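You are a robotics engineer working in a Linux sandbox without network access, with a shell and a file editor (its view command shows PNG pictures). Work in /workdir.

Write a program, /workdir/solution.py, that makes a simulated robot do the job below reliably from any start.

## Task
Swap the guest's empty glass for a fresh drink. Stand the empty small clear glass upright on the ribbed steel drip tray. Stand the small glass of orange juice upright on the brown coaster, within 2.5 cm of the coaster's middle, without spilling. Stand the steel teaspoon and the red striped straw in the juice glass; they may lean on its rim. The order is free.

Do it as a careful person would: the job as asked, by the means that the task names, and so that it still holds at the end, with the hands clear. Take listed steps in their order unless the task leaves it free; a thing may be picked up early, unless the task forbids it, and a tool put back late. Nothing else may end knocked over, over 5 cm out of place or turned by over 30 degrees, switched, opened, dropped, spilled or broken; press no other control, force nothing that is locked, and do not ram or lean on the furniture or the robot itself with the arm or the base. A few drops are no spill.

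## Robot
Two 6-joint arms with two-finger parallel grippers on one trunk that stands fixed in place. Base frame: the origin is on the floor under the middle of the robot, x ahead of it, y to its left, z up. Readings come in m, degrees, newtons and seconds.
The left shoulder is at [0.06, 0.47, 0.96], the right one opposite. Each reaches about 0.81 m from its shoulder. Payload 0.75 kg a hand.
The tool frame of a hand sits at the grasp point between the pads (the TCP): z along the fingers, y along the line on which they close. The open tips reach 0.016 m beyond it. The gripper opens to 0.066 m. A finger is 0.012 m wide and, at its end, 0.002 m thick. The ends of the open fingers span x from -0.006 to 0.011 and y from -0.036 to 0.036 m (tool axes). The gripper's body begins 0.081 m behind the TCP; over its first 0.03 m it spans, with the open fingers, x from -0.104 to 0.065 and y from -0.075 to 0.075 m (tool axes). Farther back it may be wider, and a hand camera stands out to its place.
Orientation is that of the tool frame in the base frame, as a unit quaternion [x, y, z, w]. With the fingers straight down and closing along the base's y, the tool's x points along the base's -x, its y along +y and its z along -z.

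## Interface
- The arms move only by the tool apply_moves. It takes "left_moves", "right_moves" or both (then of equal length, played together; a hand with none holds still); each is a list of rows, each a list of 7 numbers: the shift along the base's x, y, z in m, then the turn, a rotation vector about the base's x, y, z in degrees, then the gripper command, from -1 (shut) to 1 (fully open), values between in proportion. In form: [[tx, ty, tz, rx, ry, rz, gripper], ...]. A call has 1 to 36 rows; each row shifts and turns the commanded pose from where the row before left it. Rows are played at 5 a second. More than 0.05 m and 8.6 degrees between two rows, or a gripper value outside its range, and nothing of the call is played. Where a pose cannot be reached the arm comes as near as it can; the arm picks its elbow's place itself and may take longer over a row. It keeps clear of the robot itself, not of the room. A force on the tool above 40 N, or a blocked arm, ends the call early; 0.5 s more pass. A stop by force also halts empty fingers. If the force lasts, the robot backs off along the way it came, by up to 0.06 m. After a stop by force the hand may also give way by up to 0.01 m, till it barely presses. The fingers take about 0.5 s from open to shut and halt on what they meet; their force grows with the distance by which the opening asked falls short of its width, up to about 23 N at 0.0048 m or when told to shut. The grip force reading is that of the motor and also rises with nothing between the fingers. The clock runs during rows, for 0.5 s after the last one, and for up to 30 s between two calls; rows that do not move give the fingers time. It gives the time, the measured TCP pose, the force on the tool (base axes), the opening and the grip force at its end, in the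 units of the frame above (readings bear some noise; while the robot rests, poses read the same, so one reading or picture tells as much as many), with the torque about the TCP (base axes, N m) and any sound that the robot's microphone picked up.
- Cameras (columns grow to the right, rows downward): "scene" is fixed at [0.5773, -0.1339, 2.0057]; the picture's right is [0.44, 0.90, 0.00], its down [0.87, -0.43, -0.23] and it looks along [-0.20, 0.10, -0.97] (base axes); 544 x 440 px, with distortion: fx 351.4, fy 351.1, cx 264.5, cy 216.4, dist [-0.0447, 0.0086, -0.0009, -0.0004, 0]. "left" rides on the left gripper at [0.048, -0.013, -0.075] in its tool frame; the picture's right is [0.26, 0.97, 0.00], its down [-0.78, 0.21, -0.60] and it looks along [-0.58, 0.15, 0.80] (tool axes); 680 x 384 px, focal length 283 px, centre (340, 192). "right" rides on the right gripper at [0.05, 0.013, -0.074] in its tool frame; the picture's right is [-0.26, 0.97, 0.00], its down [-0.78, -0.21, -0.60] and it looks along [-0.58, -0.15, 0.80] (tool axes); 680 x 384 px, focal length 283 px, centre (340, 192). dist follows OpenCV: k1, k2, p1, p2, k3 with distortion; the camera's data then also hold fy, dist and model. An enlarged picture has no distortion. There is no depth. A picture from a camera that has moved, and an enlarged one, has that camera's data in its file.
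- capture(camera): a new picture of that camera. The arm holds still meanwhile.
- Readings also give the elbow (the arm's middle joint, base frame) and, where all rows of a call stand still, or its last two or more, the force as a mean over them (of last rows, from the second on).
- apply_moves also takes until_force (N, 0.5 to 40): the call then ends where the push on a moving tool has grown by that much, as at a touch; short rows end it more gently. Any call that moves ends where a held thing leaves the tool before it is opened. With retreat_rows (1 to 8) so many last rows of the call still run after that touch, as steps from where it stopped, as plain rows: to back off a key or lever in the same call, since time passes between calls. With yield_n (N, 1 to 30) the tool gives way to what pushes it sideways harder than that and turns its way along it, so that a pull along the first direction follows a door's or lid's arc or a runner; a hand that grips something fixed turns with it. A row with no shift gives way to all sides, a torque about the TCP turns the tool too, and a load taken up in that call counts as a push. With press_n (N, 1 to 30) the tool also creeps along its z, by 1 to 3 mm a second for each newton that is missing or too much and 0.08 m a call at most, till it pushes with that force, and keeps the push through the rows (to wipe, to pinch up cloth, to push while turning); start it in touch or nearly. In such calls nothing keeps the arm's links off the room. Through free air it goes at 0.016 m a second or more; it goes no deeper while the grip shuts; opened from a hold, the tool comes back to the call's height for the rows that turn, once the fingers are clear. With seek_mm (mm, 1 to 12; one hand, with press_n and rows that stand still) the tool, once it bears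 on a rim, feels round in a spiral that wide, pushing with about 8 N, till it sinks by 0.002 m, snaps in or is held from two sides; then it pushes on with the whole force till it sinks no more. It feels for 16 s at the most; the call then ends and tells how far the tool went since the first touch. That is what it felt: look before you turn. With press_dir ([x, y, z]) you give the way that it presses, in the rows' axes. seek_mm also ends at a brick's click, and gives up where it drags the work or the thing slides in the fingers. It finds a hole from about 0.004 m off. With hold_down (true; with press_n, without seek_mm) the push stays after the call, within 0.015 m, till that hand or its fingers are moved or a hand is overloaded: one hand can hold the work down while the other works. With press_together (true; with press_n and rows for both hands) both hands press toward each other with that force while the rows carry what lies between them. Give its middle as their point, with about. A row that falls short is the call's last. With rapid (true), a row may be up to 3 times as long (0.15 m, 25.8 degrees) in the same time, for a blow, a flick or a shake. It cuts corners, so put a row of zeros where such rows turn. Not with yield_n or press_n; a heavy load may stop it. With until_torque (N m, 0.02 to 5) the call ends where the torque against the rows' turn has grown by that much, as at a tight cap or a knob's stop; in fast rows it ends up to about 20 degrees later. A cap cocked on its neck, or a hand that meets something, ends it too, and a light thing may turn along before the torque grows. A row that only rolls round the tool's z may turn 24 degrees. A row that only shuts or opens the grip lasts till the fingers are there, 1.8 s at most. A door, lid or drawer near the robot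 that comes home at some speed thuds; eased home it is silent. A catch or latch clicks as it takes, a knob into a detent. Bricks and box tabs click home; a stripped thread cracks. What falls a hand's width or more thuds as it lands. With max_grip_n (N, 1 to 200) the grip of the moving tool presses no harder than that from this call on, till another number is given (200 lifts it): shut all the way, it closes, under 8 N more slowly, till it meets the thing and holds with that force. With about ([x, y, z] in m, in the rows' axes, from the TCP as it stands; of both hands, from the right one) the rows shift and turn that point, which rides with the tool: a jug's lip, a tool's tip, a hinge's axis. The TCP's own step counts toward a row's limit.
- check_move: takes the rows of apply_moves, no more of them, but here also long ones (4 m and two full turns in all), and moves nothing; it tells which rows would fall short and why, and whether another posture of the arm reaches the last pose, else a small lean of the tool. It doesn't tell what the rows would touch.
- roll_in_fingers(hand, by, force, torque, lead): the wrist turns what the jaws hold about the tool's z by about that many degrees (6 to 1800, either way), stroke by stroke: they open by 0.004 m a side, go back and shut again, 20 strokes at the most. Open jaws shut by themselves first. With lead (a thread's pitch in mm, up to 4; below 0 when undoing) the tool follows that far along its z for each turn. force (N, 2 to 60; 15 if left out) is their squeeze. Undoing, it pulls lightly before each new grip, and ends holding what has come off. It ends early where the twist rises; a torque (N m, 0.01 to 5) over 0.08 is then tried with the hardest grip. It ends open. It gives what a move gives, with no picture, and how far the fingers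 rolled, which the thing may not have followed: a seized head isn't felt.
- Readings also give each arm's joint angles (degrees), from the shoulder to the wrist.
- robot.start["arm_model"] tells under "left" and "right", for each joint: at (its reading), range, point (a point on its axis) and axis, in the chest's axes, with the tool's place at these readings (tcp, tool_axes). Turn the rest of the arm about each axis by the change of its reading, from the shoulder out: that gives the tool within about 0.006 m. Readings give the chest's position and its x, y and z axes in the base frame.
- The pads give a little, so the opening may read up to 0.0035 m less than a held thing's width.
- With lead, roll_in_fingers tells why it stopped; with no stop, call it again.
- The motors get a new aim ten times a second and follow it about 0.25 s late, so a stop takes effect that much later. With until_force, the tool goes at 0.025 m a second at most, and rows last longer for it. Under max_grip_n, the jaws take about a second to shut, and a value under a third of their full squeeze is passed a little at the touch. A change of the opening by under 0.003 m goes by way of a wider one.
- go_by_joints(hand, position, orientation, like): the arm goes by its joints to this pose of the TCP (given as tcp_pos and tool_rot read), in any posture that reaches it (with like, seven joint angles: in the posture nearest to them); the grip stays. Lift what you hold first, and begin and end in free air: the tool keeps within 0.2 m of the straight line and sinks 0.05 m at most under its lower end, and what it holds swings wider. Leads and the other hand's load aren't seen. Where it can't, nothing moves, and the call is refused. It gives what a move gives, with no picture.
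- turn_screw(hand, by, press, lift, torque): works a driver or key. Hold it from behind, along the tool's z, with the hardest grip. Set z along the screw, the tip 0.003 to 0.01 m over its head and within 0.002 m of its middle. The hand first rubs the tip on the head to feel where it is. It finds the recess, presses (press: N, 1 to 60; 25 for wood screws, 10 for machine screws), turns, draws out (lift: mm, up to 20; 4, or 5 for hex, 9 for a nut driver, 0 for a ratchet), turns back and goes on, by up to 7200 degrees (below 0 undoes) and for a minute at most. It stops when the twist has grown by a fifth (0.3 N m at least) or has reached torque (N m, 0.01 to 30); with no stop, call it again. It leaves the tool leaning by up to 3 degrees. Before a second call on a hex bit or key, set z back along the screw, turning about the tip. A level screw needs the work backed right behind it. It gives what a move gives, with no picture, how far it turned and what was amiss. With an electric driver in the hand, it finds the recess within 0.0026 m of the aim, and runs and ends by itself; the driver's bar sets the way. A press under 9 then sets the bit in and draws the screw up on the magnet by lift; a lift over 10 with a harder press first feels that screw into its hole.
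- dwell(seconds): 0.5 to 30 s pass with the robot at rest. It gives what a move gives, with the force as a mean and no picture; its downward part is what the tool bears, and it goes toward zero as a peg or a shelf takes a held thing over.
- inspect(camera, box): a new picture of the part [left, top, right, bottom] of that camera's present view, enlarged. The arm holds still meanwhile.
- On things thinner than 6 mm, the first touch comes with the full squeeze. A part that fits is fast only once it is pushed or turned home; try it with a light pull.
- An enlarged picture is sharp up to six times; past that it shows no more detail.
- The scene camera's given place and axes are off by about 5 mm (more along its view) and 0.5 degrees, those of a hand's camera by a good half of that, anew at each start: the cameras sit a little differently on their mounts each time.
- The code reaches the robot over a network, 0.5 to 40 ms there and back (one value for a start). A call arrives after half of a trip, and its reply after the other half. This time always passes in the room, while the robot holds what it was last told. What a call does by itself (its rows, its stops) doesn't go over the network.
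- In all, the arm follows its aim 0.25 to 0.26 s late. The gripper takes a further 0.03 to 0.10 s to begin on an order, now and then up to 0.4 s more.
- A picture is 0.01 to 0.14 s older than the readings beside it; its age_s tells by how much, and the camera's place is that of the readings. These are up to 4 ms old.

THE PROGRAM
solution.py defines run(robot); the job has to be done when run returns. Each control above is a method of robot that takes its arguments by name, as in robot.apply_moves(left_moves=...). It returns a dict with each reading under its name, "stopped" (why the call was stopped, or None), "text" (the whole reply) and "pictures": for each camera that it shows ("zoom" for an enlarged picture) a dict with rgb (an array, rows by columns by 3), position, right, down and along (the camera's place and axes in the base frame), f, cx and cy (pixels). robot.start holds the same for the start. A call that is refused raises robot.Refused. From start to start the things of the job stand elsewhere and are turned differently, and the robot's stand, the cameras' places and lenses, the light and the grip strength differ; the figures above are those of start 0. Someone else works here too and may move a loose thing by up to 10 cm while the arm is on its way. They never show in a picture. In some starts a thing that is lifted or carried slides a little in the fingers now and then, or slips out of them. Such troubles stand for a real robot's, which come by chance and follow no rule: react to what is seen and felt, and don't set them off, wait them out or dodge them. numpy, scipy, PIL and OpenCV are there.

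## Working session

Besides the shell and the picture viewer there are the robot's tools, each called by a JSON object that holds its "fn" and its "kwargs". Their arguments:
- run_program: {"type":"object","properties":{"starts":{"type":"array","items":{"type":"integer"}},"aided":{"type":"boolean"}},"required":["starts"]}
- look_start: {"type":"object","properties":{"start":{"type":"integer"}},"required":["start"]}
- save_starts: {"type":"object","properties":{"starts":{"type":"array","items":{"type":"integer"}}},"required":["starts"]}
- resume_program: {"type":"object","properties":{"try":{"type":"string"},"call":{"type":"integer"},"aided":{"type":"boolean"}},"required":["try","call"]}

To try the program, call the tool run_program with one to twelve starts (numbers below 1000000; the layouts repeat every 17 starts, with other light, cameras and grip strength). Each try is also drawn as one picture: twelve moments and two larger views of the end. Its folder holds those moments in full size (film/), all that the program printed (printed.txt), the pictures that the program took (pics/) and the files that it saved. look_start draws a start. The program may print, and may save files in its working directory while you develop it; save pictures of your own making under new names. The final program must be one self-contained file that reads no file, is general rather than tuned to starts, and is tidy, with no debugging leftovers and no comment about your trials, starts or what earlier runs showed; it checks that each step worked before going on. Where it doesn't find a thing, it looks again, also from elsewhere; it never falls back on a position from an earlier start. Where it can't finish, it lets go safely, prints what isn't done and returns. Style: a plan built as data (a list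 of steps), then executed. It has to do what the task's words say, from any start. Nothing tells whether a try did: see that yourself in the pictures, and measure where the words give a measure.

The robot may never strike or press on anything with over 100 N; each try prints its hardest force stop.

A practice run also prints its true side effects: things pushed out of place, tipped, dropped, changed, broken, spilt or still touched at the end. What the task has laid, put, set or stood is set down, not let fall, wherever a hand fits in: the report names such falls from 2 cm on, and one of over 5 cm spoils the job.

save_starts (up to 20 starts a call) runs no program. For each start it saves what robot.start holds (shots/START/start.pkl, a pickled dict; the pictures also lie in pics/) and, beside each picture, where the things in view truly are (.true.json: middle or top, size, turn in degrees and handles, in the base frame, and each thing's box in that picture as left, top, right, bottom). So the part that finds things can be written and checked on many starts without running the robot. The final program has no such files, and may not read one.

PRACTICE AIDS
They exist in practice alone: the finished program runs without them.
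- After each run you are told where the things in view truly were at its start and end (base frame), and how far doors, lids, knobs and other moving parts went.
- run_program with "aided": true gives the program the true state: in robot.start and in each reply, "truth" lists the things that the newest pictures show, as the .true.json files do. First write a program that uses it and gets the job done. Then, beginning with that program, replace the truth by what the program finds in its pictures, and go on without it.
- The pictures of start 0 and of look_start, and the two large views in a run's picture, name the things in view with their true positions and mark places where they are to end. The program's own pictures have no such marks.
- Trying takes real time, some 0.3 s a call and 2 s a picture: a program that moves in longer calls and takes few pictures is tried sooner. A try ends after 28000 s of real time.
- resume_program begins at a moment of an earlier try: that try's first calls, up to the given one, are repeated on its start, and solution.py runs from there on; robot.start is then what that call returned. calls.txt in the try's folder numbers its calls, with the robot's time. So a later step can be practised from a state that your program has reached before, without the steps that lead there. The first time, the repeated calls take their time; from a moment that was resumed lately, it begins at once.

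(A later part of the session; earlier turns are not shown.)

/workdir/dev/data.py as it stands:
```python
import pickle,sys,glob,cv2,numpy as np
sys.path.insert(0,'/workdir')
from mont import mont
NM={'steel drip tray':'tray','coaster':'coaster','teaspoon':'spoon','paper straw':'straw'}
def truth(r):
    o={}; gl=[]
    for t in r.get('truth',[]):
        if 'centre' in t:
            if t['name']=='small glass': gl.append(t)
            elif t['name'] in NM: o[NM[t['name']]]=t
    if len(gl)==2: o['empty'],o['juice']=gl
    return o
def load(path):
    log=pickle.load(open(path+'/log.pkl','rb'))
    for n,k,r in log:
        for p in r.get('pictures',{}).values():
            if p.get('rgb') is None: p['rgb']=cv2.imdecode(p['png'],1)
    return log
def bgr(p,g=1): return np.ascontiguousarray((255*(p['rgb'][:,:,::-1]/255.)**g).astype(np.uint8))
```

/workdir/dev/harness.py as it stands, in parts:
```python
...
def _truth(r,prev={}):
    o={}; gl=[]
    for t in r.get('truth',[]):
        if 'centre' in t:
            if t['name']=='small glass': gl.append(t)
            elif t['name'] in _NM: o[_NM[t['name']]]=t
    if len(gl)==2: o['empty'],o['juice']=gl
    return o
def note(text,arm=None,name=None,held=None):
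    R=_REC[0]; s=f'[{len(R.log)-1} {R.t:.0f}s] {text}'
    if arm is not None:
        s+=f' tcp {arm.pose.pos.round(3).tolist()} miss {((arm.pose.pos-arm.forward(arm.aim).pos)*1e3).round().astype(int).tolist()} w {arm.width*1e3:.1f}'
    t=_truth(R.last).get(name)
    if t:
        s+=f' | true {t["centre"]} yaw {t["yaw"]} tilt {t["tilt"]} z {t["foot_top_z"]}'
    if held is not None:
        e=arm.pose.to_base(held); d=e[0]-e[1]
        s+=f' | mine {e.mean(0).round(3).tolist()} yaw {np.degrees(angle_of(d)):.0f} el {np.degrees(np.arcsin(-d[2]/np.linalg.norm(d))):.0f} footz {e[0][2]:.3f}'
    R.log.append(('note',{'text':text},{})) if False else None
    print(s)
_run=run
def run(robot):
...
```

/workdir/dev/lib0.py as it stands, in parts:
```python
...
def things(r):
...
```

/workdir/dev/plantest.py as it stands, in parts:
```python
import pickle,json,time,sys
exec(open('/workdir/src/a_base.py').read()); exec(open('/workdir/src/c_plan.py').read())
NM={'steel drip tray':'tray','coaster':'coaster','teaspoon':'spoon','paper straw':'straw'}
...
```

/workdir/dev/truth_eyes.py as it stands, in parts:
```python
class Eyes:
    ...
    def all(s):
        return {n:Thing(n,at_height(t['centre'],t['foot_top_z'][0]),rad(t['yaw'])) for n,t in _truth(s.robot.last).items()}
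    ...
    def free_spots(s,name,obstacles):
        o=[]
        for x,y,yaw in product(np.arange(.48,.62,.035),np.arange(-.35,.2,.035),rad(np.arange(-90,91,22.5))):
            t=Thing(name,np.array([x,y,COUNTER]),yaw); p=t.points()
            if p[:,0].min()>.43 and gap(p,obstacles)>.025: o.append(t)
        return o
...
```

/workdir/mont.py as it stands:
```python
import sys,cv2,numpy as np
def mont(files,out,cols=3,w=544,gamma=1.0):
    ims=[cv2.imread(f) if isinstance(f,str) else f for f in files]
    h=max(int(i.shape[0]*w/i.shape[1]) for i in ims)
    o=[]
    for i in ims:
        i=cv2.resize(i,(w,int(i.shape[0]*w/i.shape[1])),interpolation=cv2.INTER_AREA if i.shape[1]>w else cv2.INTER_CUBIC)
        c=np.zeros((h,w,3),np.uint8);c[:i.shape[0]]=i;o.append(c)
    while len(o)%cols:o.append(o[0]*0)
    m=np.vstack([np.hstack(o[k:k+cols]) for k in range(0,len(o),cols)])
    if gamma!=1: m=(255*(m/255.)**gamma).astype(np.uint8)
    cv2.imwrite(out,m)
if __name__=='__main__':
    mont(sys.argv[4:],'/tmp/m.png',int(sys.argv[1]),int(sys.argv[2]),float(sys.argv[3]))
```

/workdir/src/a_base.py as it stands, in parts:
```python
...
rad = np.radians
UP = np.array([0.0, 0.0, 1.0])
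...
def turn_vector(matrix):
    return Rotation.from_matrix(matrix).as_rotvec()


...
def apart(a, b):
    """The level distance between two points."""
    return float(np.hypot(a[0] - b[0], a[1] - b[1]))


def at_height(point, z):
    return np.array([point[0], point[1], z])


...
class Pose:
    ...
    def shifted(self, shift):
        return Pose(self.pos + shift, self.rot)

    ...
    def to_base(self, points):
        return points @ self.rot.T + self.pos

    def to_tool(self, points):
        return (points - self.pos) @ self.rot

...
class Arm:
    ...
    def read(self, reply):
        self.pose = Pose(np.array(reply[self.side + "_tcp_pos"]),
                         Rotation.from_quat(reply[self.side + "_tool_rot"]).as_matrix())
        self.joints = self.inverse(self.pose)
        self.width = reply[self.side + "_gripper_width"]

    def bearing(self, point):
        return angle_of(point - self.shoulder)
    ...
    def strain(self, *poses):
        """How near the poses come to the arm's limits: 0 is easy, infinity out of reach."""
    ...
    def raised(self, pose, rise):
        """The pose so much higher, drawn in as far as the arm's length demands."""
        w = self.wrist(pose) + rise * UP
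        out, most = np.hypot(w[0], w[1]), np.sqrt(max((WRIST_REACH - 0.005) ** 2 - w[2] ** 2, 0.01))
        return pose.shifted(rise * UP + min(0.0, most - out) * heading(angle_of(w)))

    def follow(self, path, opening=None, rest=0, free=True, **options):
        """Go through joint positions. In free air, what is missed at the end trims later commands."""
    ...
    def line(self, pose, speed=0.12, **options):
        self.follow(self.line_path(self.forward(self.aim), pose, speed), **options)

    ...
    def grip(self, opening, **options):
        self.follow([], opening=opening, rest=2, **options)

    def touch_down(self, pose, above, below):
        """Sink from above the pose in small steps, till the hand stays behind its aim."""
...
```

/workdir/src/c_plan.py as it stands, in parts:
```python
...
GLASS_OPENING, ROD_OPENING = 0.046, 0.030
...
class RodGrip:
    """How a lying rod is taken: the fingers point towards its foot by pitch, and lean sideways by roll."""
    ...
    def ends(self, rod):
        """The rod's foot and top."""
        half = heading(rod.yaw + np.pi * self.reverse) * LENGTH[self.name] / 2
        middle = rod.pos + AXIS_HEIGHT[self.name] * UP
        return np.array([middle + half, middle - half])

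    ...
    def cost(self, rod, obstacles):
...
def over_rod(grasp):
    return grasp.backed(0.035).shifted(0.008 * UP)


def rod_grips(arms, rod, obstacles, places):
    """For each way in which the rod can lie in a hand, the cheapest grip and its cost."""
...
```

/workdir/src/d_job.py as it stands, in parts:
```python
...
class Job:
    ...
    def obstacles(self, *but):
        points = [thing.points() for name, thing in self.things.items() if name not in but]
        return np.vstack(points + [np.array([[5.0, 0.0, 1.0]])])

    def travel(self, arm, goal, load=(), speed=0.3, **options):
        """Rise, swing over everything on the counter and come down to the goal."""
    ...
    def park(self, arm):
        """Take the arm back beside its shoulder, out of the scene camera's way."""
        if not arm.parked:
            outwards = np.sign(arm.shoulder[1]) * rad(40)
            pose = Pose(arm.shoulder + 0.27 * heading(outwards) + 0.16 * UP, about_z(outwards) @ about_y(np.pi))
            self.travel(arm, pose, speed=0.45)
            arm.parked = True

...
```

View /tmp/m.png

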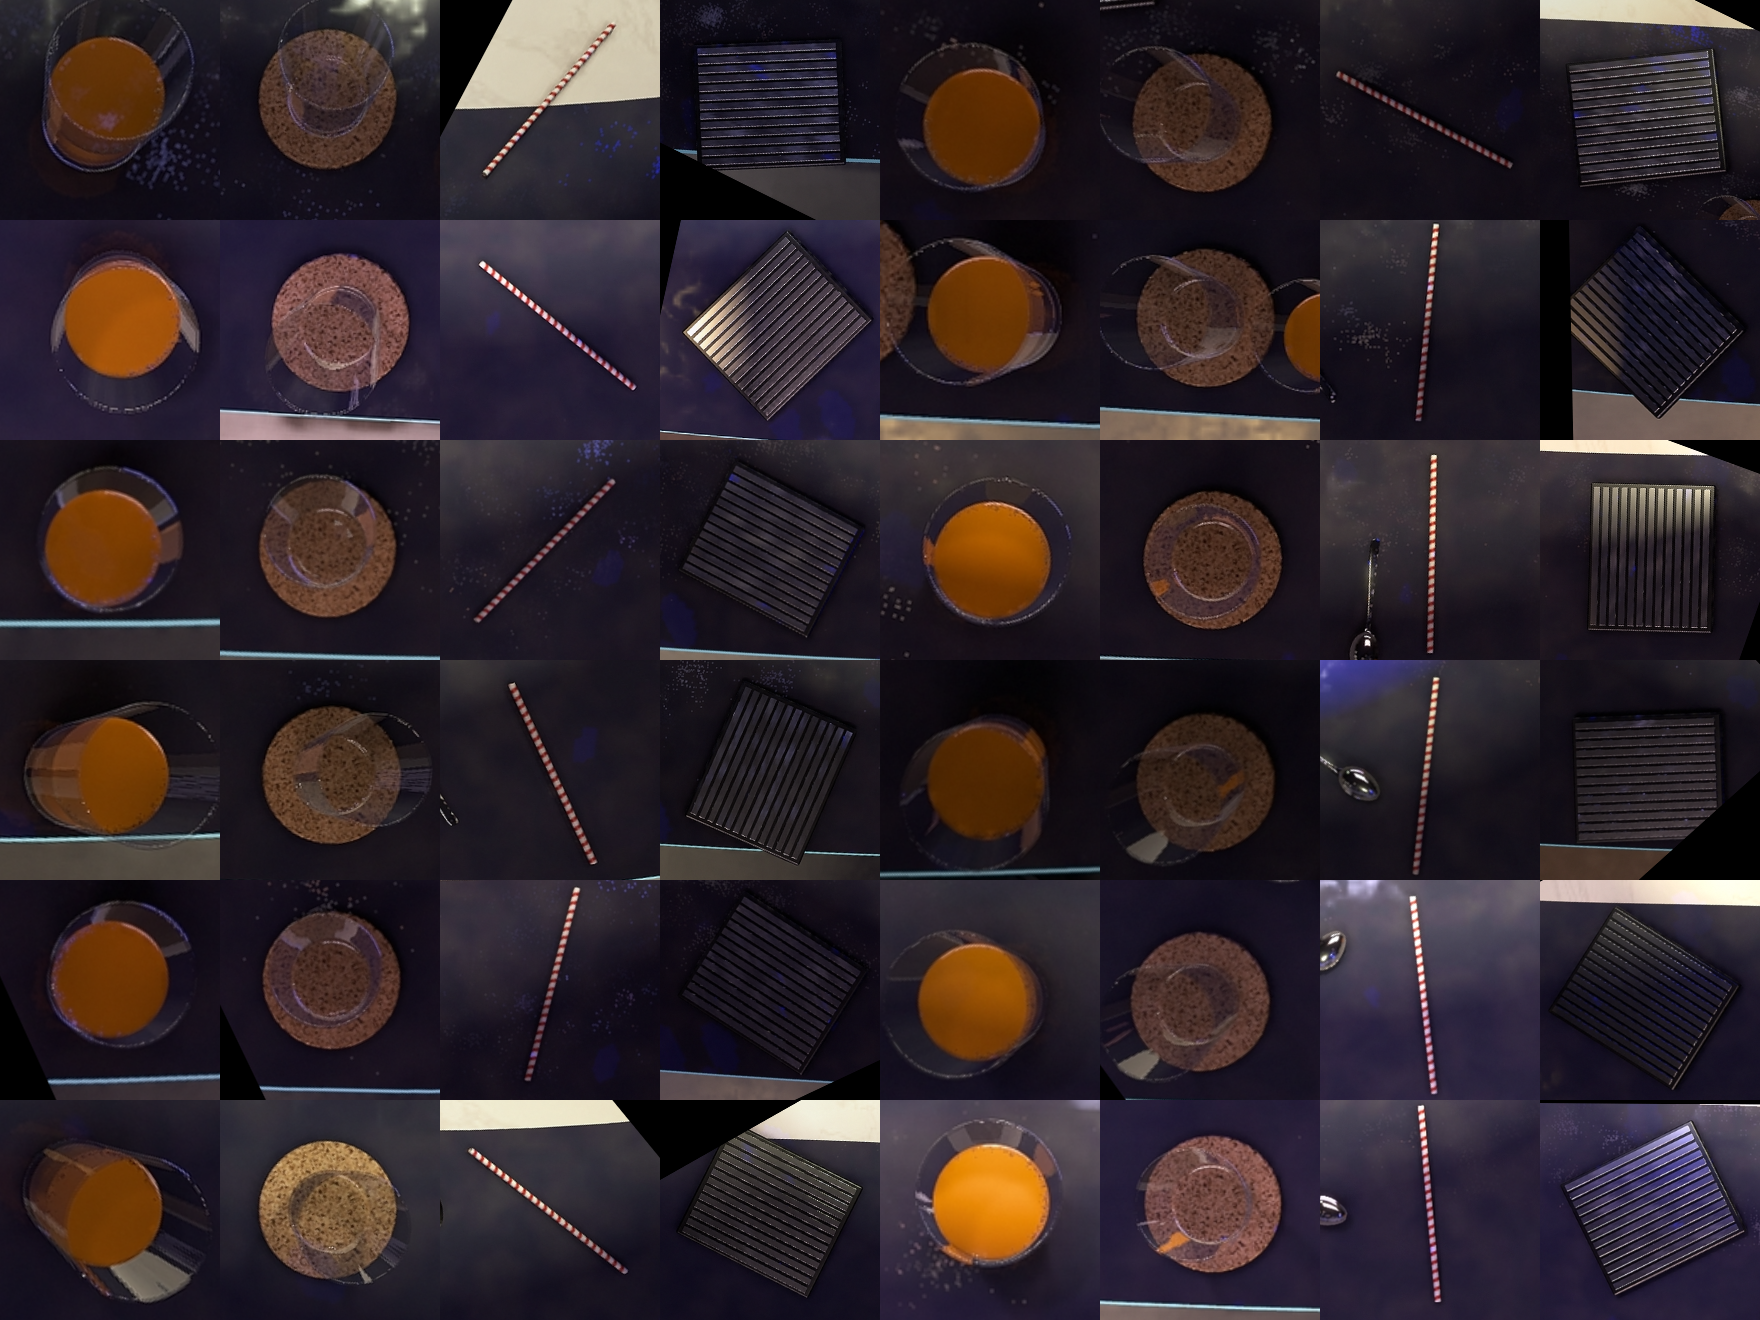

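```bash
cd /workdir && cat > /tmp/t3.py <<'EOF'
import sys,re; sys.path.insert(0,'dev')
from data import *
ims=[]
for s in (17,19,20,21,22,23,24,25,26,27,28):
    log=load(f'runs/006_start{s}')
    for l in open(f'runs/006_start{s}/printed.txt'):
        m=re.match(r'\[(\d+) \d+s\] entry',l)
        if m: ims.append(bgr(log[int(m[1])+1][2]['pictures']['zoom'],.7))
    z=[r['pictures']['zoom'] for n,k,r in log if n=='inspect']
    ims.append(bgr(z[-1],.7))
mont(ims,'/tmp/m.png',6,310)
EOF
python3 /tmp/t3.py
```

```text
(no output)
```

View /tmp/m.png

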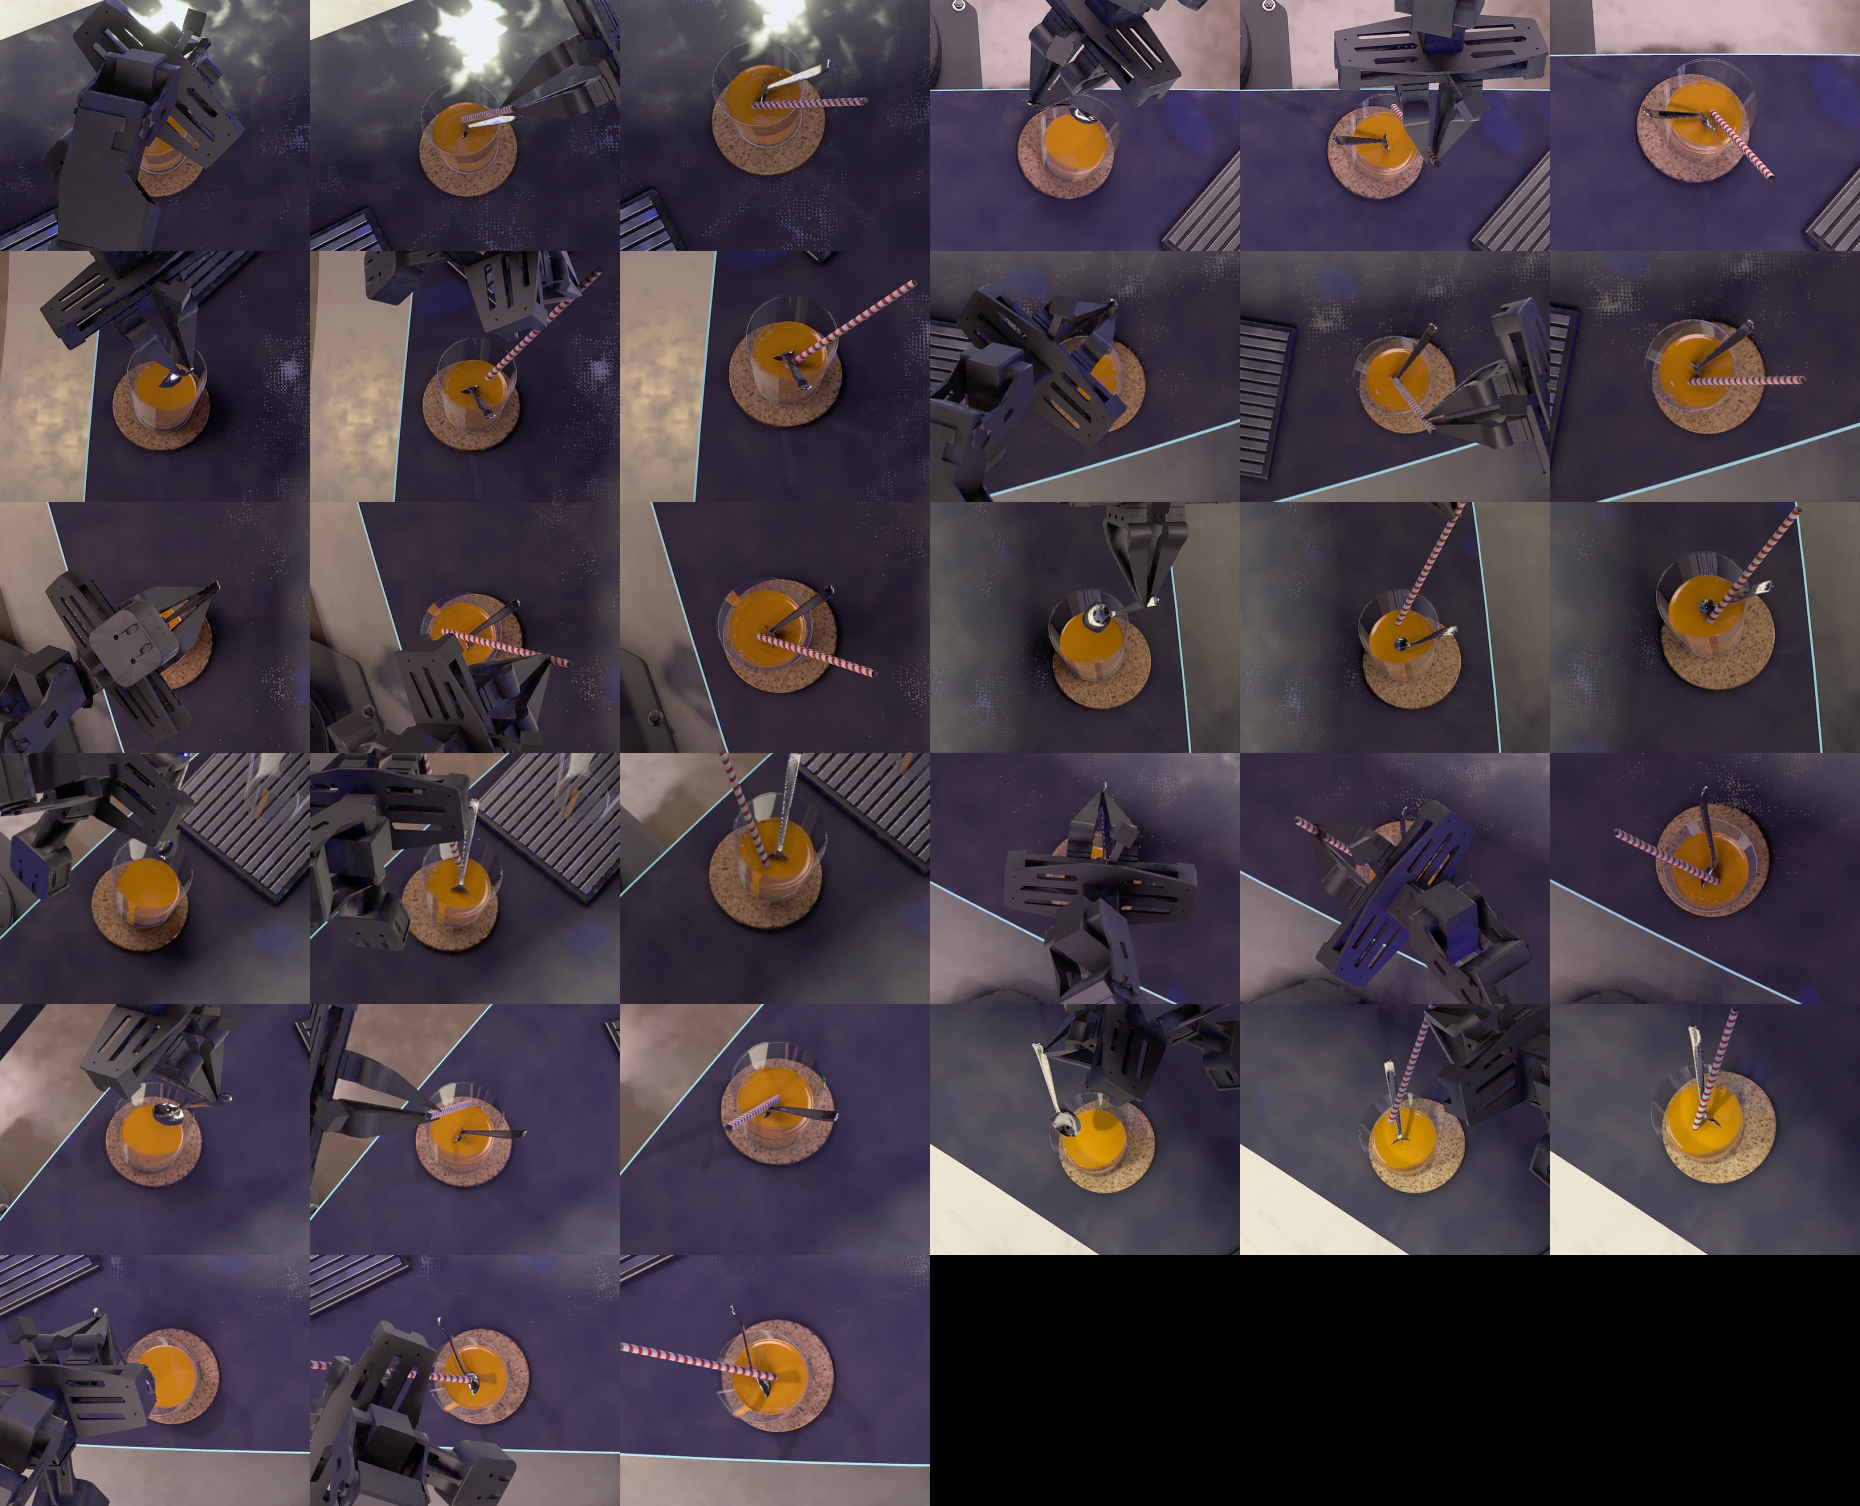

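```bash
cd /workdir && cat > /tmp/t4.py <<'EOF'
import sys,re,numpy as np
for s in range(17,29):
    last=''
    for l in open(f'runs/006_start{s}/printed.txt'):
        if '] rod ' in l: last=l.split('] rod ')[1].strip()
        m=re.search(r'\] (entry|lifted) tcp (\[.*?\]).* w (\S+) \| true (\[.*?\]) yaw (\S+) tilt \S+ z (\[.*?\]) \| mine (\[.*?\]) yaw (\S+) el (\S+)',l)
        if not m: continue
        L=.14 if 'spoon' in last else .197
        c=np.array(eval(m[4])); z=eval(m[6]); yaw=np.radians(float(m[5])); mc=np.array(eval(m[7])); my=np.radians(float(m[8])); me=np.radians(float(m[9]))
        if m[1]=='lifted':
            ld=(np.degrees(yaw-my)+90)%180-90; lc=(c-mc)*1e3; continue
        el=np.arcsin(min(1,(z[1]-z[0]-(.006 if L<.15 else .003))/L))
        if np.cos(yaw-my)<0: yaw+=np.pi
        d=lambda y,e:np.array([np.cos(y)*np.cos(e),np.sin(y)*np.cos(e),-np.sin(e)])
        e=(c+L/2*d(yaw,el))-(mc+L/2*d(my,me)); u=d(my,0); v=np.cross([0,0,1],u)
        et=(c-L/2*.65*d(yaw,el))-(mc-L/2*.65*d(my,me))
        print(s,last.ljust(42),'w',m[3],'foot err along/side/z',np.round([e@u*1e3,e@v*1e3,e[2]*1e3]),'grip err',np.round([et@u*1e3,et@v*1e3,et[2]*1e3]),'lift dyaw',round(ld),lc.round())
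EOF
python3 /tmp/t4.py
```

```text
17 spoon left flip False pitch 30 roll 7      w 8.1 foot err along/side/z [-23. -16. -16.] grip err [ 5. -4. -6.] lift dyaw -1 [  2.  -1. -12.]
17 straw right flip False pitch 30 roll 7     w 4.2 foot err along/side/z [-6.  2. -9.] grip err [-0.  2. -6.] lift dyaw -3 [-2. -4.  0.]
18 straw right flip False pitch 30 roll 0     w 4.5 foot err along/side/z [-2.  9.  8.] grip err [1. 1. 9.] lift dyaw -2 [ 5. -2.  2.]
19 spoon left flip False pitch 30 roll 0      w 8.0 foot err along/side/z [ 1.  0. -2.] grip err [6. 0. 1.] lift dyaw -2 [ 2. 10. -3.]
19 straw left flip False pitch 30 roll 0      w 4.6 foot err along/side/z [16. -4. -5.] grip err [  6.  -6. -10.] lift dyaw 0 [ 6.  2. -3.]
20 spoon left flip False pitch 30 roll -7     w 8.1 foot err along/side/z [-20.   1. -10.] grip err [ 2.  1. -2.] lift dyaw 4 [ 2. -3.  1.]
20 straw left flip False pitch 30 roll 0      w 4.2 foot err along/side/z [-7. 16.  5.] grip err [-0.  3.  8.] lift dyaw 4 [1. 0. 3.]
21 spoon left flip False pitch 20 roll 7      w 8.2 foot err along/side/z [ 7. -3. -4.] grip err [ 6. -0. -4.] lift dyaw -1 [ 0. -1.  1.]
21 straw right flip False pitch 30 roll 0     w 4.5 foot err along/side/z [-8.  1. -4.] grip err [-0. -2. -1.] lift dyaw -4 [-3. -3.  0.]
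22 spoon right flip True pitch 0 roll 0       w 7.1 foot err along/side/z [ 2.  4. -4.] grip err [ 3. 13. -4.] lift dyaw -2 [1. 1. 6.]
22 straw right flip False pitch 20 roll 0     w 4.5 foot err along/side/z [10.  6.  2.] grip err [-7.  4. -8.] lift dyaw -6 [ 2. -9. -2.]
23 spoon right flip False pitch 20 roll 0     w 1.7 foot err along/side/z [-1.  4. -6.] grip err [-5.  4. -8.] lift dyaw 9 [0. 5. 1.]
23 straw right flip False pitch 20 roll 0     w 4.5 foot err along/side/z [  0.  -0. -16.] grip err [  3.  10. -15.] lift dyaw 2 [1. 5. 0.]
24 spoon right flip False pitch 20 roll 0     w 8.0 foot err along/side/z [-17.   5.  -8.] grip err [5. 2. 0.] lift dyaw -2 [-2. -3. -9.]
24 straw right flip False pitch 20 roll 0     w 4.6 foot err along/side/z [-3. -4. -2.] grip err [ 2.  1. -0.] lift dyaw -3 [ 1. -5. -3.]
25 spoon right flip False pitch 10 roll 0     w 1.8 foot err along/side/z [ 9.  2. -2.] grip err [ 9. 11. -2.] lift dyaw -6 [ 3. -3.  6.]
25 straw right flip False pitch 10 roll 0     w 4.6 foot err along/side/z [ 7. -9.  2.] grip err [8. 1. 2.] lift dyaw -3 [ 1. -4.  2.]
26 spoon left flip False pitch 30 roll 0      w 1.5 foot err along/side/z [-12.   8.  -9.] grip err [ 5. -0. -2.] lift dyaw 5 [-1. -6.  5.]
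26 straw right flip False pitch 30 roll 0     w 4.3 foot err along/side/z [ 5. -1.  2.] grip err [2. 3. 1.] lift dyaw -1 [2. 2. 2.]
27 spoon left flip False pitch 30 roll 0      w 1.6 foot err along/side/z [ -5. -15. -13.] grip err [15. -8. -5.] lift dyaw 1 [ 3. -1.  1.]
27 straw left flip False pitch 30 roll 0      w 4.2 foot err along/side/z [ 1. -5.  7.] grip err [ 4. 10.  7.] lift dyaw 1 [7. 2. 4.]
28 spoon left flip False pitch 30 roll 0      w 1.8 foot err along/side/z [ 5. -2.  1.] grip err [ 9. -7.  3.] lift dyaw 4 [ 0.  0. 16.]
28 straw left flip False pitch 30 roll 0      w 4.5 foot err along/side/z [ 5. -2. -5.] grip err [ 1. -3. -7.] lift dyaw 1 [3. 1. 4.]
```

```bash
cd /workdir && cat > /tmp/t5.py <<'EOF'
import sys,re; sys.path.insert(0,'dev')
import pickle,numpy as np
for s in (18,20,21,24,28):
    log=pickle.load(open(f'runs/006_start{s}/log.pkl','rb')); last=''
    for l in open(f'runs/006_start{s}/printed.txt'):
        if '] rod ' in l: last=l.split('] rod ')[1].strip()
        m=re.match(r'\[(\d+) \d+s\] touched',l)
        if m:
            i=int(m[1]); side=last.split()[1]
            print(s,last,' z/F:',' '.join(f"{log[j][2][side+'_tcp_pos'][2]*1e3-900:.1f}/{log[j][2][side+'_wrist_force'][2]:.0f}" for j in range(i-5,i+3) if side+'_tcp_pos' in log[j][2]), 'w',log[i+1][2][side+'_gripper_width'], 'gf',log[i+1][2][side+'_grip_force'],(log[i+1][2]['stopped'] or '')[:60])
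EOF
python3 /tmp/t5.py
```

```text
18 spoon right flip False pitch -25 roll 0  z/F: 39.4/-2 22.2/6 18.6/5 14.8/6 13.0/14 12.9/16 12.5/11 38.6/-10 w 0.0049 gf 26.7 
18 spoon left flip False pitch 30 roll 7  z/F: 36.2/-5 23.1/12 23.1/15 23.1/17 22.5/-1 24.3/0 w 0.0189 gf 0.1 stopped in row 1 (left hand): the force on the tool passed i
18 spoon left flip False pitch 30 roll 7  z/F: 38.4/-6 23.7/15 23.8/2 23.8/9 20.6/9 56.0/-6 w 0.0001 gf 21.3 
18 spoon left flip False pitch 30 roll 7  z/F: 37.8/-6 24.0/7 24.0/16 24.0/18 22.4/-2 25.2/-1 w 0.0099 gf 0.2 stopped in row 1 (left hand): the force on the tool passed i
18 straw right flip False pitch 30 roll 0  z/F: 19.5/7 19.7/-5 22.9/-5 21.0/6 16.9/6 15.8/13 15.9/10 45.2/-11 w 0.0045 gf 27.1 
20 spoon right flip False pitch 30 roll 0  z/F: 38.6/-0 20.4/6 23.0/-4 20.0/12 19.9/14 20.0/10 41.9/-8 w 0.0071 gf 28.5 
20 spoon left flip False pitch 30 roll -7  z/F: 39.6/-3 21.0/6 21.5/-2 17.9/13 18.0/14 16.9/7 42.7/-9 w 0.0 gf 19.7 
20 spoon left flip False pitch 30 roll -7  z/F: 40.7/-5 23.3/6 20.2/7 18.0/14 17.9/16 16.0/12 51.0/-6 w 0.0081 gf 28.0 
20 straw right flip False pitch -15 roll 0  z/F: 39.2/3 19.5/5 23.2/-3 18.4/4 16.5/10 16.4/16 16.8/12 44.0/-8 w 0.0043 gf 28.0 
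20 straw left flip False pitch 30 roll 0  z/F: 38.2/-1 21.9/6 17.5/6 16.7/14 16.7/15 16.2/14 43.6/-8 w 0.0043 gf 28.0 
21 spoon right flip False pitch -25 roll -7  z/F: 34.1/2 16.8/9 22.1/0 20.2/3 17.4/10 17.4/11 16.3/0 51.9/-7 w 0.0053 gf 21.8 
21 spoon left flip False pitch 20 roll 7  z/F: 38.2/-6 22.4/13 22.4/8 22.4/18 21.2/8 49.5/-7 w 0.0082 gf 21.9 
21 straw right flip False pitch 30 roll 0  z/F: 39.6/4 23.0/5 19.2/6 18.1/11 17.9/18 17.7/1 18.1/1 w 0.0059 gf 0.5 stopped in row 1 (right hand): the force on the tool passed 
21 straw right flip False pitch 30 roll 0  z/F: 39.7/6 22.6/5 18.2/5 17.6/13 17.5/17 17.4/16 42.7/-8 w 0.0046 gf 21.8 
24 spoon right flip False pitch -15 roll 0  z/F: 44.1/-1 23.9/6 18.5/7 16.0/10 15.7/17 15.6/18 15.3/17 39.4/-9 w 0.0051 gf 26.6 
24 spoon right flip False pitch 20 roll 0  z/F: 40.7/6 22.0/5 19.9/13 19.9/17 19.9/11 43.0/-9 w 0.008 gf 27.3 
24 straw right flip False pitch 20 roll 0  z/F: 41.7/1 22.7/6 19.6/10 19.4/16 19.2/11 46.4/-9 w 0.0046 gf 26.6 
28 spoon right flip False pitch -25 roll 0  z/F: 38.5/-4 22.5/14 22.6/16 22.7/18 22.3/-4 23.4/1 w 0.0105 gf 0.0 stopped in row 1 (right hand): the force on the tool passed 
28 spoon right flip False pitch -25 roll 0  z/F: 40.1/-2 23.1/13 23.1/16 23.1/18 23.0/1 23.6/-2 w 0.0129 gf 0.1 stopped in row 1 (right hand): the force on the tool passed 
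28 spoon right flip False pitch -25 roll 0  z/F: 39.0/-2 23.3/15 23.3/17 23.3/19 22.6/5 53.8/-7 w 0.0053 gf 33.5 
28 spoon left flip False pitch 30 roll 0  z/F: 36.3/-3 21.7/6 18.2/6 14.8/6 13.8/11 13.7/14 13.8/12 22.8/4 w 0.0075 gf 33.1 
28 spoon left flip False pitch 30 roll 0  z/F: 20.8/-5 22.8/-4 17.1/3 13.2/5 13.1/9 12.9/13 12.7/8 42.9/-8 w 0.0018 gf 32.9 
28 straw right flip False pitch -15 roll 0  z/F: 41.0/-0 21.3/6 22.8/-2 17.7/4 16.4/12 16.1/17 15.4/12 41.1/-9 w 0.0044 gf 32.7 
28 straw left flip False pitch 30 roll 0  z/F: 35.5/-4 21.5/6 17.1/5 15.9/12 15.9/15 15.6/8 39.8/-9 w 0.0045 gf 33.0 
```

```bash
cd /workdir && python3 - <<'EOF'
import re
s=open('src/a_base.py').read()
s=s.replace('''        self.width = reply[self.side + "_gripper_width"]
''','''        self.width = reply[self.side + "_gripper_width"]
        self.push = reply[self.side + "_wrist_force"][2]
''')
s+='''
    def ease_off(self):
        """Take the push off what the hand has touched, without leaving it."""
        self.aim, self.trend = self.joints, np.zeros(6)
        self.follow([self.aim], free=False)
        for _ in range(3):
            if self.push > 2:
                self.trim_pos = self.trim_pos + 0.003 * UP
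                self.follow([self.aim], free=False)
'''
open('src/a_base.py','w').write(s)
h=open('dev/harness.py').read()
h=h.replace("    R.log.append(('note',{'text':text},{})) if False else None\n    print(s)\n","    open('notes.txt','a').write(s+'\\n')\n")
open('dev/harness.py','w').write(h)
EOF
cat > dev/exp_spoon.py <<'EOF'
def run(robot):
    import json
    rng=np.random.default_rng(int(abs(robot.start['left_tcp_pos'][0])*1e4))
    job=Job(robot)
    for a in job.arms: job.park(a)
    robot.capture(camera='scene'); job.things=job.eyes.all()
    def T():
        robot.capture(camera='scene') if 'spoon' not in _truth(robot.last) else None
        return _truth(robot.last).get('spoon')
    last=None
    for k in range(12):
        job.things.update(job.eyes.all()); rod=job.things['spoon']; obs=job.obstacles('spoon')
        want=rng.choice([.088,.098,.106,.116]); force=rng.choice([10,200]); 
        grips=[g for c,g in rod_grips(job.arms,rod,obs,[want]) if c<4 and abs(g.roll)<.13]
        if not grips: grips=[g for c,g in rod_grips(job.arms,rod,obs,[want])][:1]
        if last is not None and any(g.arm is last for g in grips): grips=[g for g in grips if g.arm is last]
        pos=[g for g in grips if g.pitch>=0]
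        g=(pos or grips)[rng.integers(len(pos or grips))]; arm=g.arm
        if last is not None and last is not arm: job.park(last)
        last=arm; grasp=g.pose(rod); rec=dict(k=k,side=arm.side,want=float(want),force=int(force),pitch=round(np.degrees(g.pitch)),roll=round(np.degrees(g.roll)),flip=g.flip,t0=T())
        try:
            if apart(arm.pose.pos,grasp.pos)>.08 or np.linalg.norm(turn_vector(arm.pose.rot@grasp.rot.T))>1: job.travel(arm,over_rod(grasp),opening=ROD_OPENING)
            arm.line(grasp.shifted(.025*UP),speed=.08,opening=ROD_OPENING)
            arm.touch_down(grasp,above=.008,below=.02); rec['touch']=(arm.pose.pos[2],arm.push,grasp.pos[2])
            arm.ease_off(); rec['ease']=(arm.pose.pos[2],arm.push); before=arm.pose
            arm.grip(0.0,max_grip_n=float(force)); rec['shut']=(arm.width,(before.to_tool(arm.pose.pos)).tolist(),T())
            held=Pose(at_height(arm.pose.pos,grasp.pos[2]),arm.pose.rot).to_tool(g.ends(rod))*[1,0,1]
            arm.line(grasp.shifted(.04*UP),speed=.05,free=False); rec['lift']=(arm.width,T(),arm.pose.to_base(held).tolist())
            if arm.width>.0006:
                arm.line(grasp.shifted(.09*UP) if np.isfinite(arm.strain(grasp.shifted(.09*UP))) else arm.raised(grasp,.07),speed=.15); rec['high']=(arm.width,T(),arm.pose.to_base(held).tolist())
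                spot=rod
                if not pos:
                    best=None
                    for sp in job.eyes.free_spots('spoon',obs)[::3]:
                        c=g.cost(sp,obs)+min(RodGrip(a,'spoon',False,False,rad(20),0,.1).cost(sp,obs) for a in job.arms)
                        if best is None or c<best[0]: best=c,sp
                    spot=best[1]; job.travel(arm,g.pose(spot).shifted(.03*UP),np.linspace(*held,12))
                pose=g.pose(spot)
                arm.touch_down(pose,above=.008,below=.012); arm.ease_off(); arm.grip(ROD_OPENING,max_grip_n=200.)
                arm.line(over_rod(pose),speed=.08,free=False)
            else: arm.grip(ROD_OPENING,max_grip_n=200.)
        except Trouble as e:
            rec['trouble']=str(e); arm.grip(.04); job.park(arm)
        rec['end']=T()
        open('exp.txt','a').write(json.dumps(rec)+'\n')
    for a in job.arms: job.park(a)
EOF
cat src/a_base.py src/c_plan.py src/d_job.py dev/truth_eyes.py dev/exp_spoon.py dev/harness.py > solution.py && python3 -c "import solution"
```

```text
(no output)
```

{"fn": "run_program", "kwargs": {"starts": [17,18,19,20,21,22,23,24,25,26,27,28], "aided": true}}

```text
start 17: the program ran to its end; ended at 297 s after 246 calls; force stops 0; side effects: none; picture: runs/007_start17/film.png
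truly, at the start (base frame, m): small glass middle [0.499, 0.14, 0.949], turned -90.0 degrees; steel drip tray middle [0.404, 0.347, 0.905], turned -178.0 degrees; small glass middle [0.466, 0.025, 0.943], turned -66.0 degrees; coaster middle [0.499, 0.14, 0.903], turned -90.0 degrees; teaspoon middle [0.51, -0.19, 0.907], turned -96.0 degrees; small glass top [0.466, 0.025, 0.908], turned -66.0 degrees; paper straw middle [0.68, -0.281, 0.903], turned 139.0 degrees
truly, at the end (base frame, m): small glass middle [0.499, 0.14, 0.949], turned -90.0 degrees; steel drip tray middle [0.404, 0.347, 0.905], turned -178.0 degrees; small glass middle [0.466, 0.025, 0.943], turned -66.0 degrees; coaster middle [0.499, 0.14, 0.903], turned -90.0 degrees; teaspoon middle [0.511, -0.352, 0.907], turned 61.0 degrees; small glass top [0.466, 0.025, 0.908], turned -66.0 degrees; paper straw middle [0.68, -0.281, 0.903], turned 139.0 degrees

start 18: the program ran to its end; ended at 324 s after 252 calls; force stops 0; side effects: none; picture: runs/007_start18/film.png
truly, at the start (base frame, m): small glass middle [0.46, 0.144, 0.949], turned -90.0 degrees; steel drip tray middle [0.614, 0.279, 0.905], turned -174.0 degrees; small glass middle [0.435, -0.067, 0.943], turned -152.0 degrees; coaster middle [0.46, 0.144, 0.903], turned -90.0 degrees; teaspoon middle [0.596, -0.103, 0.907], turned -151.0 degrees; small glass top [0.435, -0.067, 0.908], turned -152.0 degrees; paper straw middle [0.529, -0.282, 0.903], turned -118.0 degrees
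truly, at the end (base frame, m): small glass middle [0.46, 0.144, 0.949], turned -90.0 degrees; steel drip tray middle [0.614, 0.279, 0.905], turned -174.0 degrees; small glass middle [0.435, -0.067, 0.943], turned -152.0 degrees; coaster middle [0.46, 0.144, 0.903], turned -90.0 degrees; teaspoon middle [0.492, -0.236, 0.907], turned 72.0 degrees; small glass top [0.435, -0.067, 0.908], turned -152.0 degrees; paper straw middle [0.529, -0.282, 0.903], turned -118.0 degrees

start 19: the program ran to its end; ended at 272 s after 170 calls; force stops 0; side effects: none; picture: runs/007_start19/film.png
truly, at the start (base frame, m): small glass middle [0.46, 0.256, 0.949], turned -90.0 degrees; steel drip tray middle [0.552, 0.464, 0.905], turned 44.0 degrees; small glass middle [0.516, 0.079, 0.943], turned -48.0 degrees; coaster middle [0.46, 0.256, 0.903], turned -90.0 degrees; teaspoon middle [0.5, -0.014, 0.907], turned 0.0 degrees; small glass top [0.516, 0.079, 0.908], turned -48.0 degrees; paper straw middle [0.552, -0.2, 0.903], turned 51.0 degrees
truly, at the end (base frame, m): small glass middle [0.46, 0.256, 0.949], turned -90.0 degrees; steel drip tray middle [0.552, 0.464, 0.905], turned 44.0 degrees; small glass middle [0.516, 0.079, 0.943], turned -48.0 degrees; coaster middle [0.46, 0.256, 0.903], turned -90.0 degrees; teaspoon middle [0.495, -0.004, 0.907], turned -34.0 degrees; small glass top [0.516, 0.079, 0.908], turned -48.0 degrees; paper straw middle [0.552, -0.2, 0.903], turned 51.0 degrees

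start 20: the program ran to its end; ended at 296 s after 247 calls; force stops 0; side effects: none; picture: runs/007_start20/film.png
truly, at the start (base frame, m): small glass middle [0.41, 0.264, 0.949], turned -90.0 degrees; steel drip tray middle [0.449, 0.495, 0.905], turned 136.0 degrees; small glass middle [0.395, 0.162, 0.943], turned -106.0 degrees; coaster middle [0.41, 0.264, 0.903], turned -90.0 degrees; teaspoon middle [0.472, -0.003, 0.907], turned 37.0 degrees; small glass top [0.395, 0.162, 0.908], turned -106.0 degrees; paper straw middle [0.495, -0.137, 0.903], turned -5.0 degrees
truly, at the end (base frame, m): small glass middle [0.41, 0.264, 0.949], turned -90.0 degrees; steel drip tray middle [0.449, 0.495, 0.905], turned 136.0 degrees; small glass middle [0.395, 0.162, 0.943], turned -106.0 degrees; coaster middle [0.41, 0.264, 0.903], turned -90.0 degrees; teaspoon middle [0.493, -0.013, 0.907], turned 65.0 degrees; small glass top [0.395, 0.162, 0.908], turned -106.0 degrees; paper straw middle [0.495, -0.137, 0.903], turned -5.0 degrees

start 21: the program ran to its end; ended at 309 s after 244 calls; force stops 0; side effects: none; picture: runs/007_start21/film.png
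truly, at the start (base frame, m): small glass middle [0.46, 0.156, 0.949], turned -90.0 degrees; steel drip tray middle [0.525, 0.368, 0.905], turned 152.0 degrees; small glass middle [0.418, -0.017, 0.943], turned -60.0 degrees; coaster middle [0.46, 0.156, 0.903], turned -90.0 degrees; teaspoon middle [0.544, -0.14, 0.907], turned 137.0 degrees; small glass top [0.418, -0.017, 0.908], turned -60.0 degrees; paper straw middle [0.557, -0.302, 0.903], turned -44.0 degrees
truly, at the end (base frame, m): small glass middle [0.46, 0.156, 0.949], turned -90.0 degrees; steel drip tray middle [0.525, 0.368, 0.905], turned 152.0 degrees; small glass middle [0.418, -0.017, 0.943], turned -60.0 degrees; coaster middle [0.46, 0.156, 0.903], turned -90.0 degrees; teaspoon middle [0.513, -0.355, 0.907], turned -4.0 degrees; small glass top [0.418, -0.017, 0.908], turned -60.0 degrees; paper straw middle [0.557, -0.302, 0.903], turned -44.0 degrees

start 22: the program ran to its end; ended at 279 s after 230 calls; force stops 0; side effects: none; picture: runs/007_start22/film.png
truly, at the start (base frame, m): small glass middle [0.46, -0.014, 0.949], turned -90.0 degrees; steel drip tray middle [0.612, 0.231, 0.905], turned 88.0 degrees; small glass middle [0.577, -0.159, 0.943], turned 12.0 degrees; coaster middle [0.46, -0.014, 0.903], turned -90.0 degrees; teaspoon middle [0.541, -0.301, 0.907], turned 173.0 degrees; small glass top [0.577, -0.159, 0.908], turned 12.0 degrees; paper straw middle [0.594, -0.365, 0.903], turned -2.0 degrees
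truly, at the end (base frame, m): small glass middle [0.46, -0.014, 0.949], turned -90.0 degrees; steel drip tray middle [0.612, 0.231, 0.905], turned 88.0 degrees; small glass middle [0.577, -0.159, 0.943], turned 12.0 degrees; coaster middle [0.46, -0.014, 0.903], turned -90.0 degrees; teaspoon middle [0.55, -0.322, 0.907], turned -178.0 degrees; small glass top [0.577, -0.159, 0.908], turned 12.0 degrees; paper straw middle [0.594, -0.365, 0.903], turned -2.0 degrees

start 23: the program ran to its end; ended at 284 s after 227 calls; force stops 0; side effects: none; picture: runs/007_start23/film.png
truly, at the start (base frame, m): small glass middle [0.46, 0.093, 0.949], turned -90.0 degrees; steel drip tray middle [0.487, 0.337, 0.905], turned -114.0 degrees; small glass middle [0.416, -0.064, 0.943], turned -106.0 degrees; coaster middle [0.46, 0.093, 0.903], turned -90.0 degrees; teaspoon middle [0.517, -0.194, 0.907], turned 34.0 degrees; paper straw middle [0.511, -0.33, 0.903], turned 24.0 degrees
truly, at the end (base frame, m): small glass middle [0.46, 0.093, 0.949], turned -90.0 degrees; steel drip tray middle [0.487, 0.337, 0.905], turned -114.0 degrees; small glass middle [0.416, -0.064, 0.943], turned -106.0 degrees; coaster middle [0.46, 0.093, 0.903], turned -90.0 degrees; teaspoon middle [0.495, -0.161, 0.907], turned 46.0 degrees; paper straw middle [0.511, -0.33, 0.903], turned 24.0 degrees

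start 24: the program ran to its end; ended at 279 s after 244 calls; force stops 0; side effects: none; picture: runs/007_start24/film.png
truly, at the start (base frame, m): small glass middle [0.41, 0.021, 0.949], turned -90.0 degrees; steel drip tray middle [0.429, 0.212, 0.905], turned 2.0 degrees; small glass middle [0.391, -0.158, 0.943], turned -67.0 degrees; coaster middle [0.41, 0.021, 0.903], turned -90.0 degrees; teaspoon middle [0.56, -0.218, 0.907], turned -123.0 degrees; small glass top [0.391, -0.158, 0.908], turned -67.0 degrees; paper straw middle [0.541, -0.324, 0.903], turned 173.0 degrees
truly, at the end (base frame, m): small glass middle [0.41, 0.021, 0.949], turned -90.0 degrees; steel drip tray middle [0.429, 0.212, 0.905], turned 2.0 degrees; small glass middle [0.391, -0.158, 0.943], turned -67.0 degrees; coaster middle [0.41, 0.021, 0.903], turned -90.0 degrees; teaspoon middle [0.468, -0.253, 0.907], turned -60.0 degrees; small glass top [0.391, -0.158, 0.908], turned -67.0 degrees; paper straw middle [0.541, -0.324, 0.903], turned 173.0 degrees

start 25: the program ran to its end; ended at 297 s after 237 calls; force stops 0; side effects: none; picture: runs/007_start25/film.png
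truly, at the start (base frame, m): small glass middle [0.41, -0.003, 0.949], turned -90.0 degrees; steel drip tray middle [0.464, 0.318, 0.905], turned 148.0 degrees; small glass middle [0.387, -0.23, 0.943], turned 146.0 degrees; coaster middle [0.41, -0.003, 0.903], turned -90.0 degrees; teaspoon middle [0.573, -0.197, 0.907], turned 140.0 degrees; small glass top [0.387, -0.23, 0.908], turned 146.0 degrees; paper straw middle [0.569, -0.413, 0.903], turned -14.0 degrees
truly, at the end (base frame, m): small glass middle [0.41, -0.003, 0.949], turned -90.0 degrees; steel drip tray middle [0.464, 0.318, 0.905], turned 148.0 degrees; small glass middle [0.387, -0.23, 0.943], turned 146.0 degrees; coaster middle [0.41, -0.003, 0.903], turned -90.0 degrees; teaspoon middle [0.555, -0.319, 0.907], turned 7.0 degrees; small glass top [0.387, -0.23, 0.908], turned 146.0 degrees; paper straw middle [0.569, -0.413, 0.903], turned -14.0 degrees

start 26: the program ran to its end; ended at 322 s after 244 calls; force stops 0; side effects: none; picture: runs/007_start26/film.png
truly, at the start (base frame, m): small glass middle [0.41, 0.178, 0.949], turned -90.0 degrees; steel drip tray middle [0.574, 0.415, 0.905], turned 147.0 degrees; small glass middle [0.54, 0.093, 0.943], turned -54.0 degrees; coaster middle [0.41, 0.178, 0.903], turned -90.0 degrees; teaspoon middle [0.514, -0.061, 0.907], turned -42.0 degrees; small glass top [0.54, 0.093, 0.908], turned -54.0 degrees; paper straw middle [0.504, -0.187, 0.903], turned 6.0 degrees
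truly, at the end (base frame, m): small glass middle [0.41, 0.178, 0.949], turned -90.0 degrees; steel drip tray middle [0.574, 0.415, 0.905], turned 147.0 degrees; small glass middle [0.54, 0.093, 0.943], turned -54.0 degrees; coaster middle [0.41, 0.178, 0.903], turned -90.0 degrees; teaspoon middle [0.529, -0.346, 0.907], turned -24.0 degrees; small glass top [0.54, 0.093, 0.908], turned -54.0 degrees; paper straw middle [0.504, -0.187, 0.903], turned 6.0 degrees

start 27: the program ran to its end; ended at 269 s after 232 calls; force stops 0; side effects: none; picture: runs/007_start27/film.png
truly, at the start (base frame, m): small glass middle [0.585, 0.14, 0.949], turned -90.0 degrees; steel drip tray middle [0.603, 0.42, 0.905], turned 153.0 degrees; small glass middle [0.469, -0.084, 0.943], turned 70.0 degrees; coaster middle [0.585, 0.14, 0.903], turned -90.0 degrees; teaspoon middle [0.64, -0.144, 0.907], turned -157.0 degrees; paper straw middle [0.592, -0.286, 0.903], turned -128.0 degrees
truly, at the end (base frame, m): small glass middle [0.585, 0.14, 0.949], turned -90.0 degrees; steel drip tray middle [0.603, 0.42, 0.905], turned 153.0 degrees; small glass middle [0.469, -0.084, 0.943], turned 70.0 degrees; coaster middle [0.585, 0.14, 0.903], turned -90.0 degrees; teaspoon middle [0.546, -0.27, 0.907], turned 55.0 degrees; paper straw middle [0.592, -0.286, 0.903], turned -128.0 degrees

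start 28: the program ran to its end; ended at 242 s after 196 calls; force stops 0; side effects: none; picture: runs/007_start28/film.png
truly, at the start (base frame, m): small glass middle [0.46, 0.249, 0.949], turned -90.0 degrees; steel drip tray middle [0.607, 0.442, 0.905], turned -154.0 degrees; small glass middle [0.588, 0.089, 0.943], turned -5.0 degrees; coaster middle [0.46, 0.249, 0.903], turned -90.0 degrees; teaspoon middle [0.539, -0.075, 0.907], turned -105.0 degrees; small glass top [0.588, 0.089, 0.908], turned -5.0 degrees; paper straw middle [0.534, -0.227, 0.903], turned 5.0 degrees
truly, at the end (base frame, m): small glass middle [0.46, 0.249, 0.949], turned -90.0 degrees; steel drip tray middle [0.607, 0.442, 0.905], turned -154.0 degrees; small glass middle [0.588, 0.089, 0.943], turned -5.0 degrees; coaster middle [0.46, 0.249, 0.903], turned -90.0 degrees; teaspoon middle [0.524, -0.372, 0.907], turned 11.0 degrees; small glass top [0.588, 0.089, 0.908], turned -5.0 degrees; paper straw middle [0.534, -0.227, 0.903], turned 5.0 degrees
```

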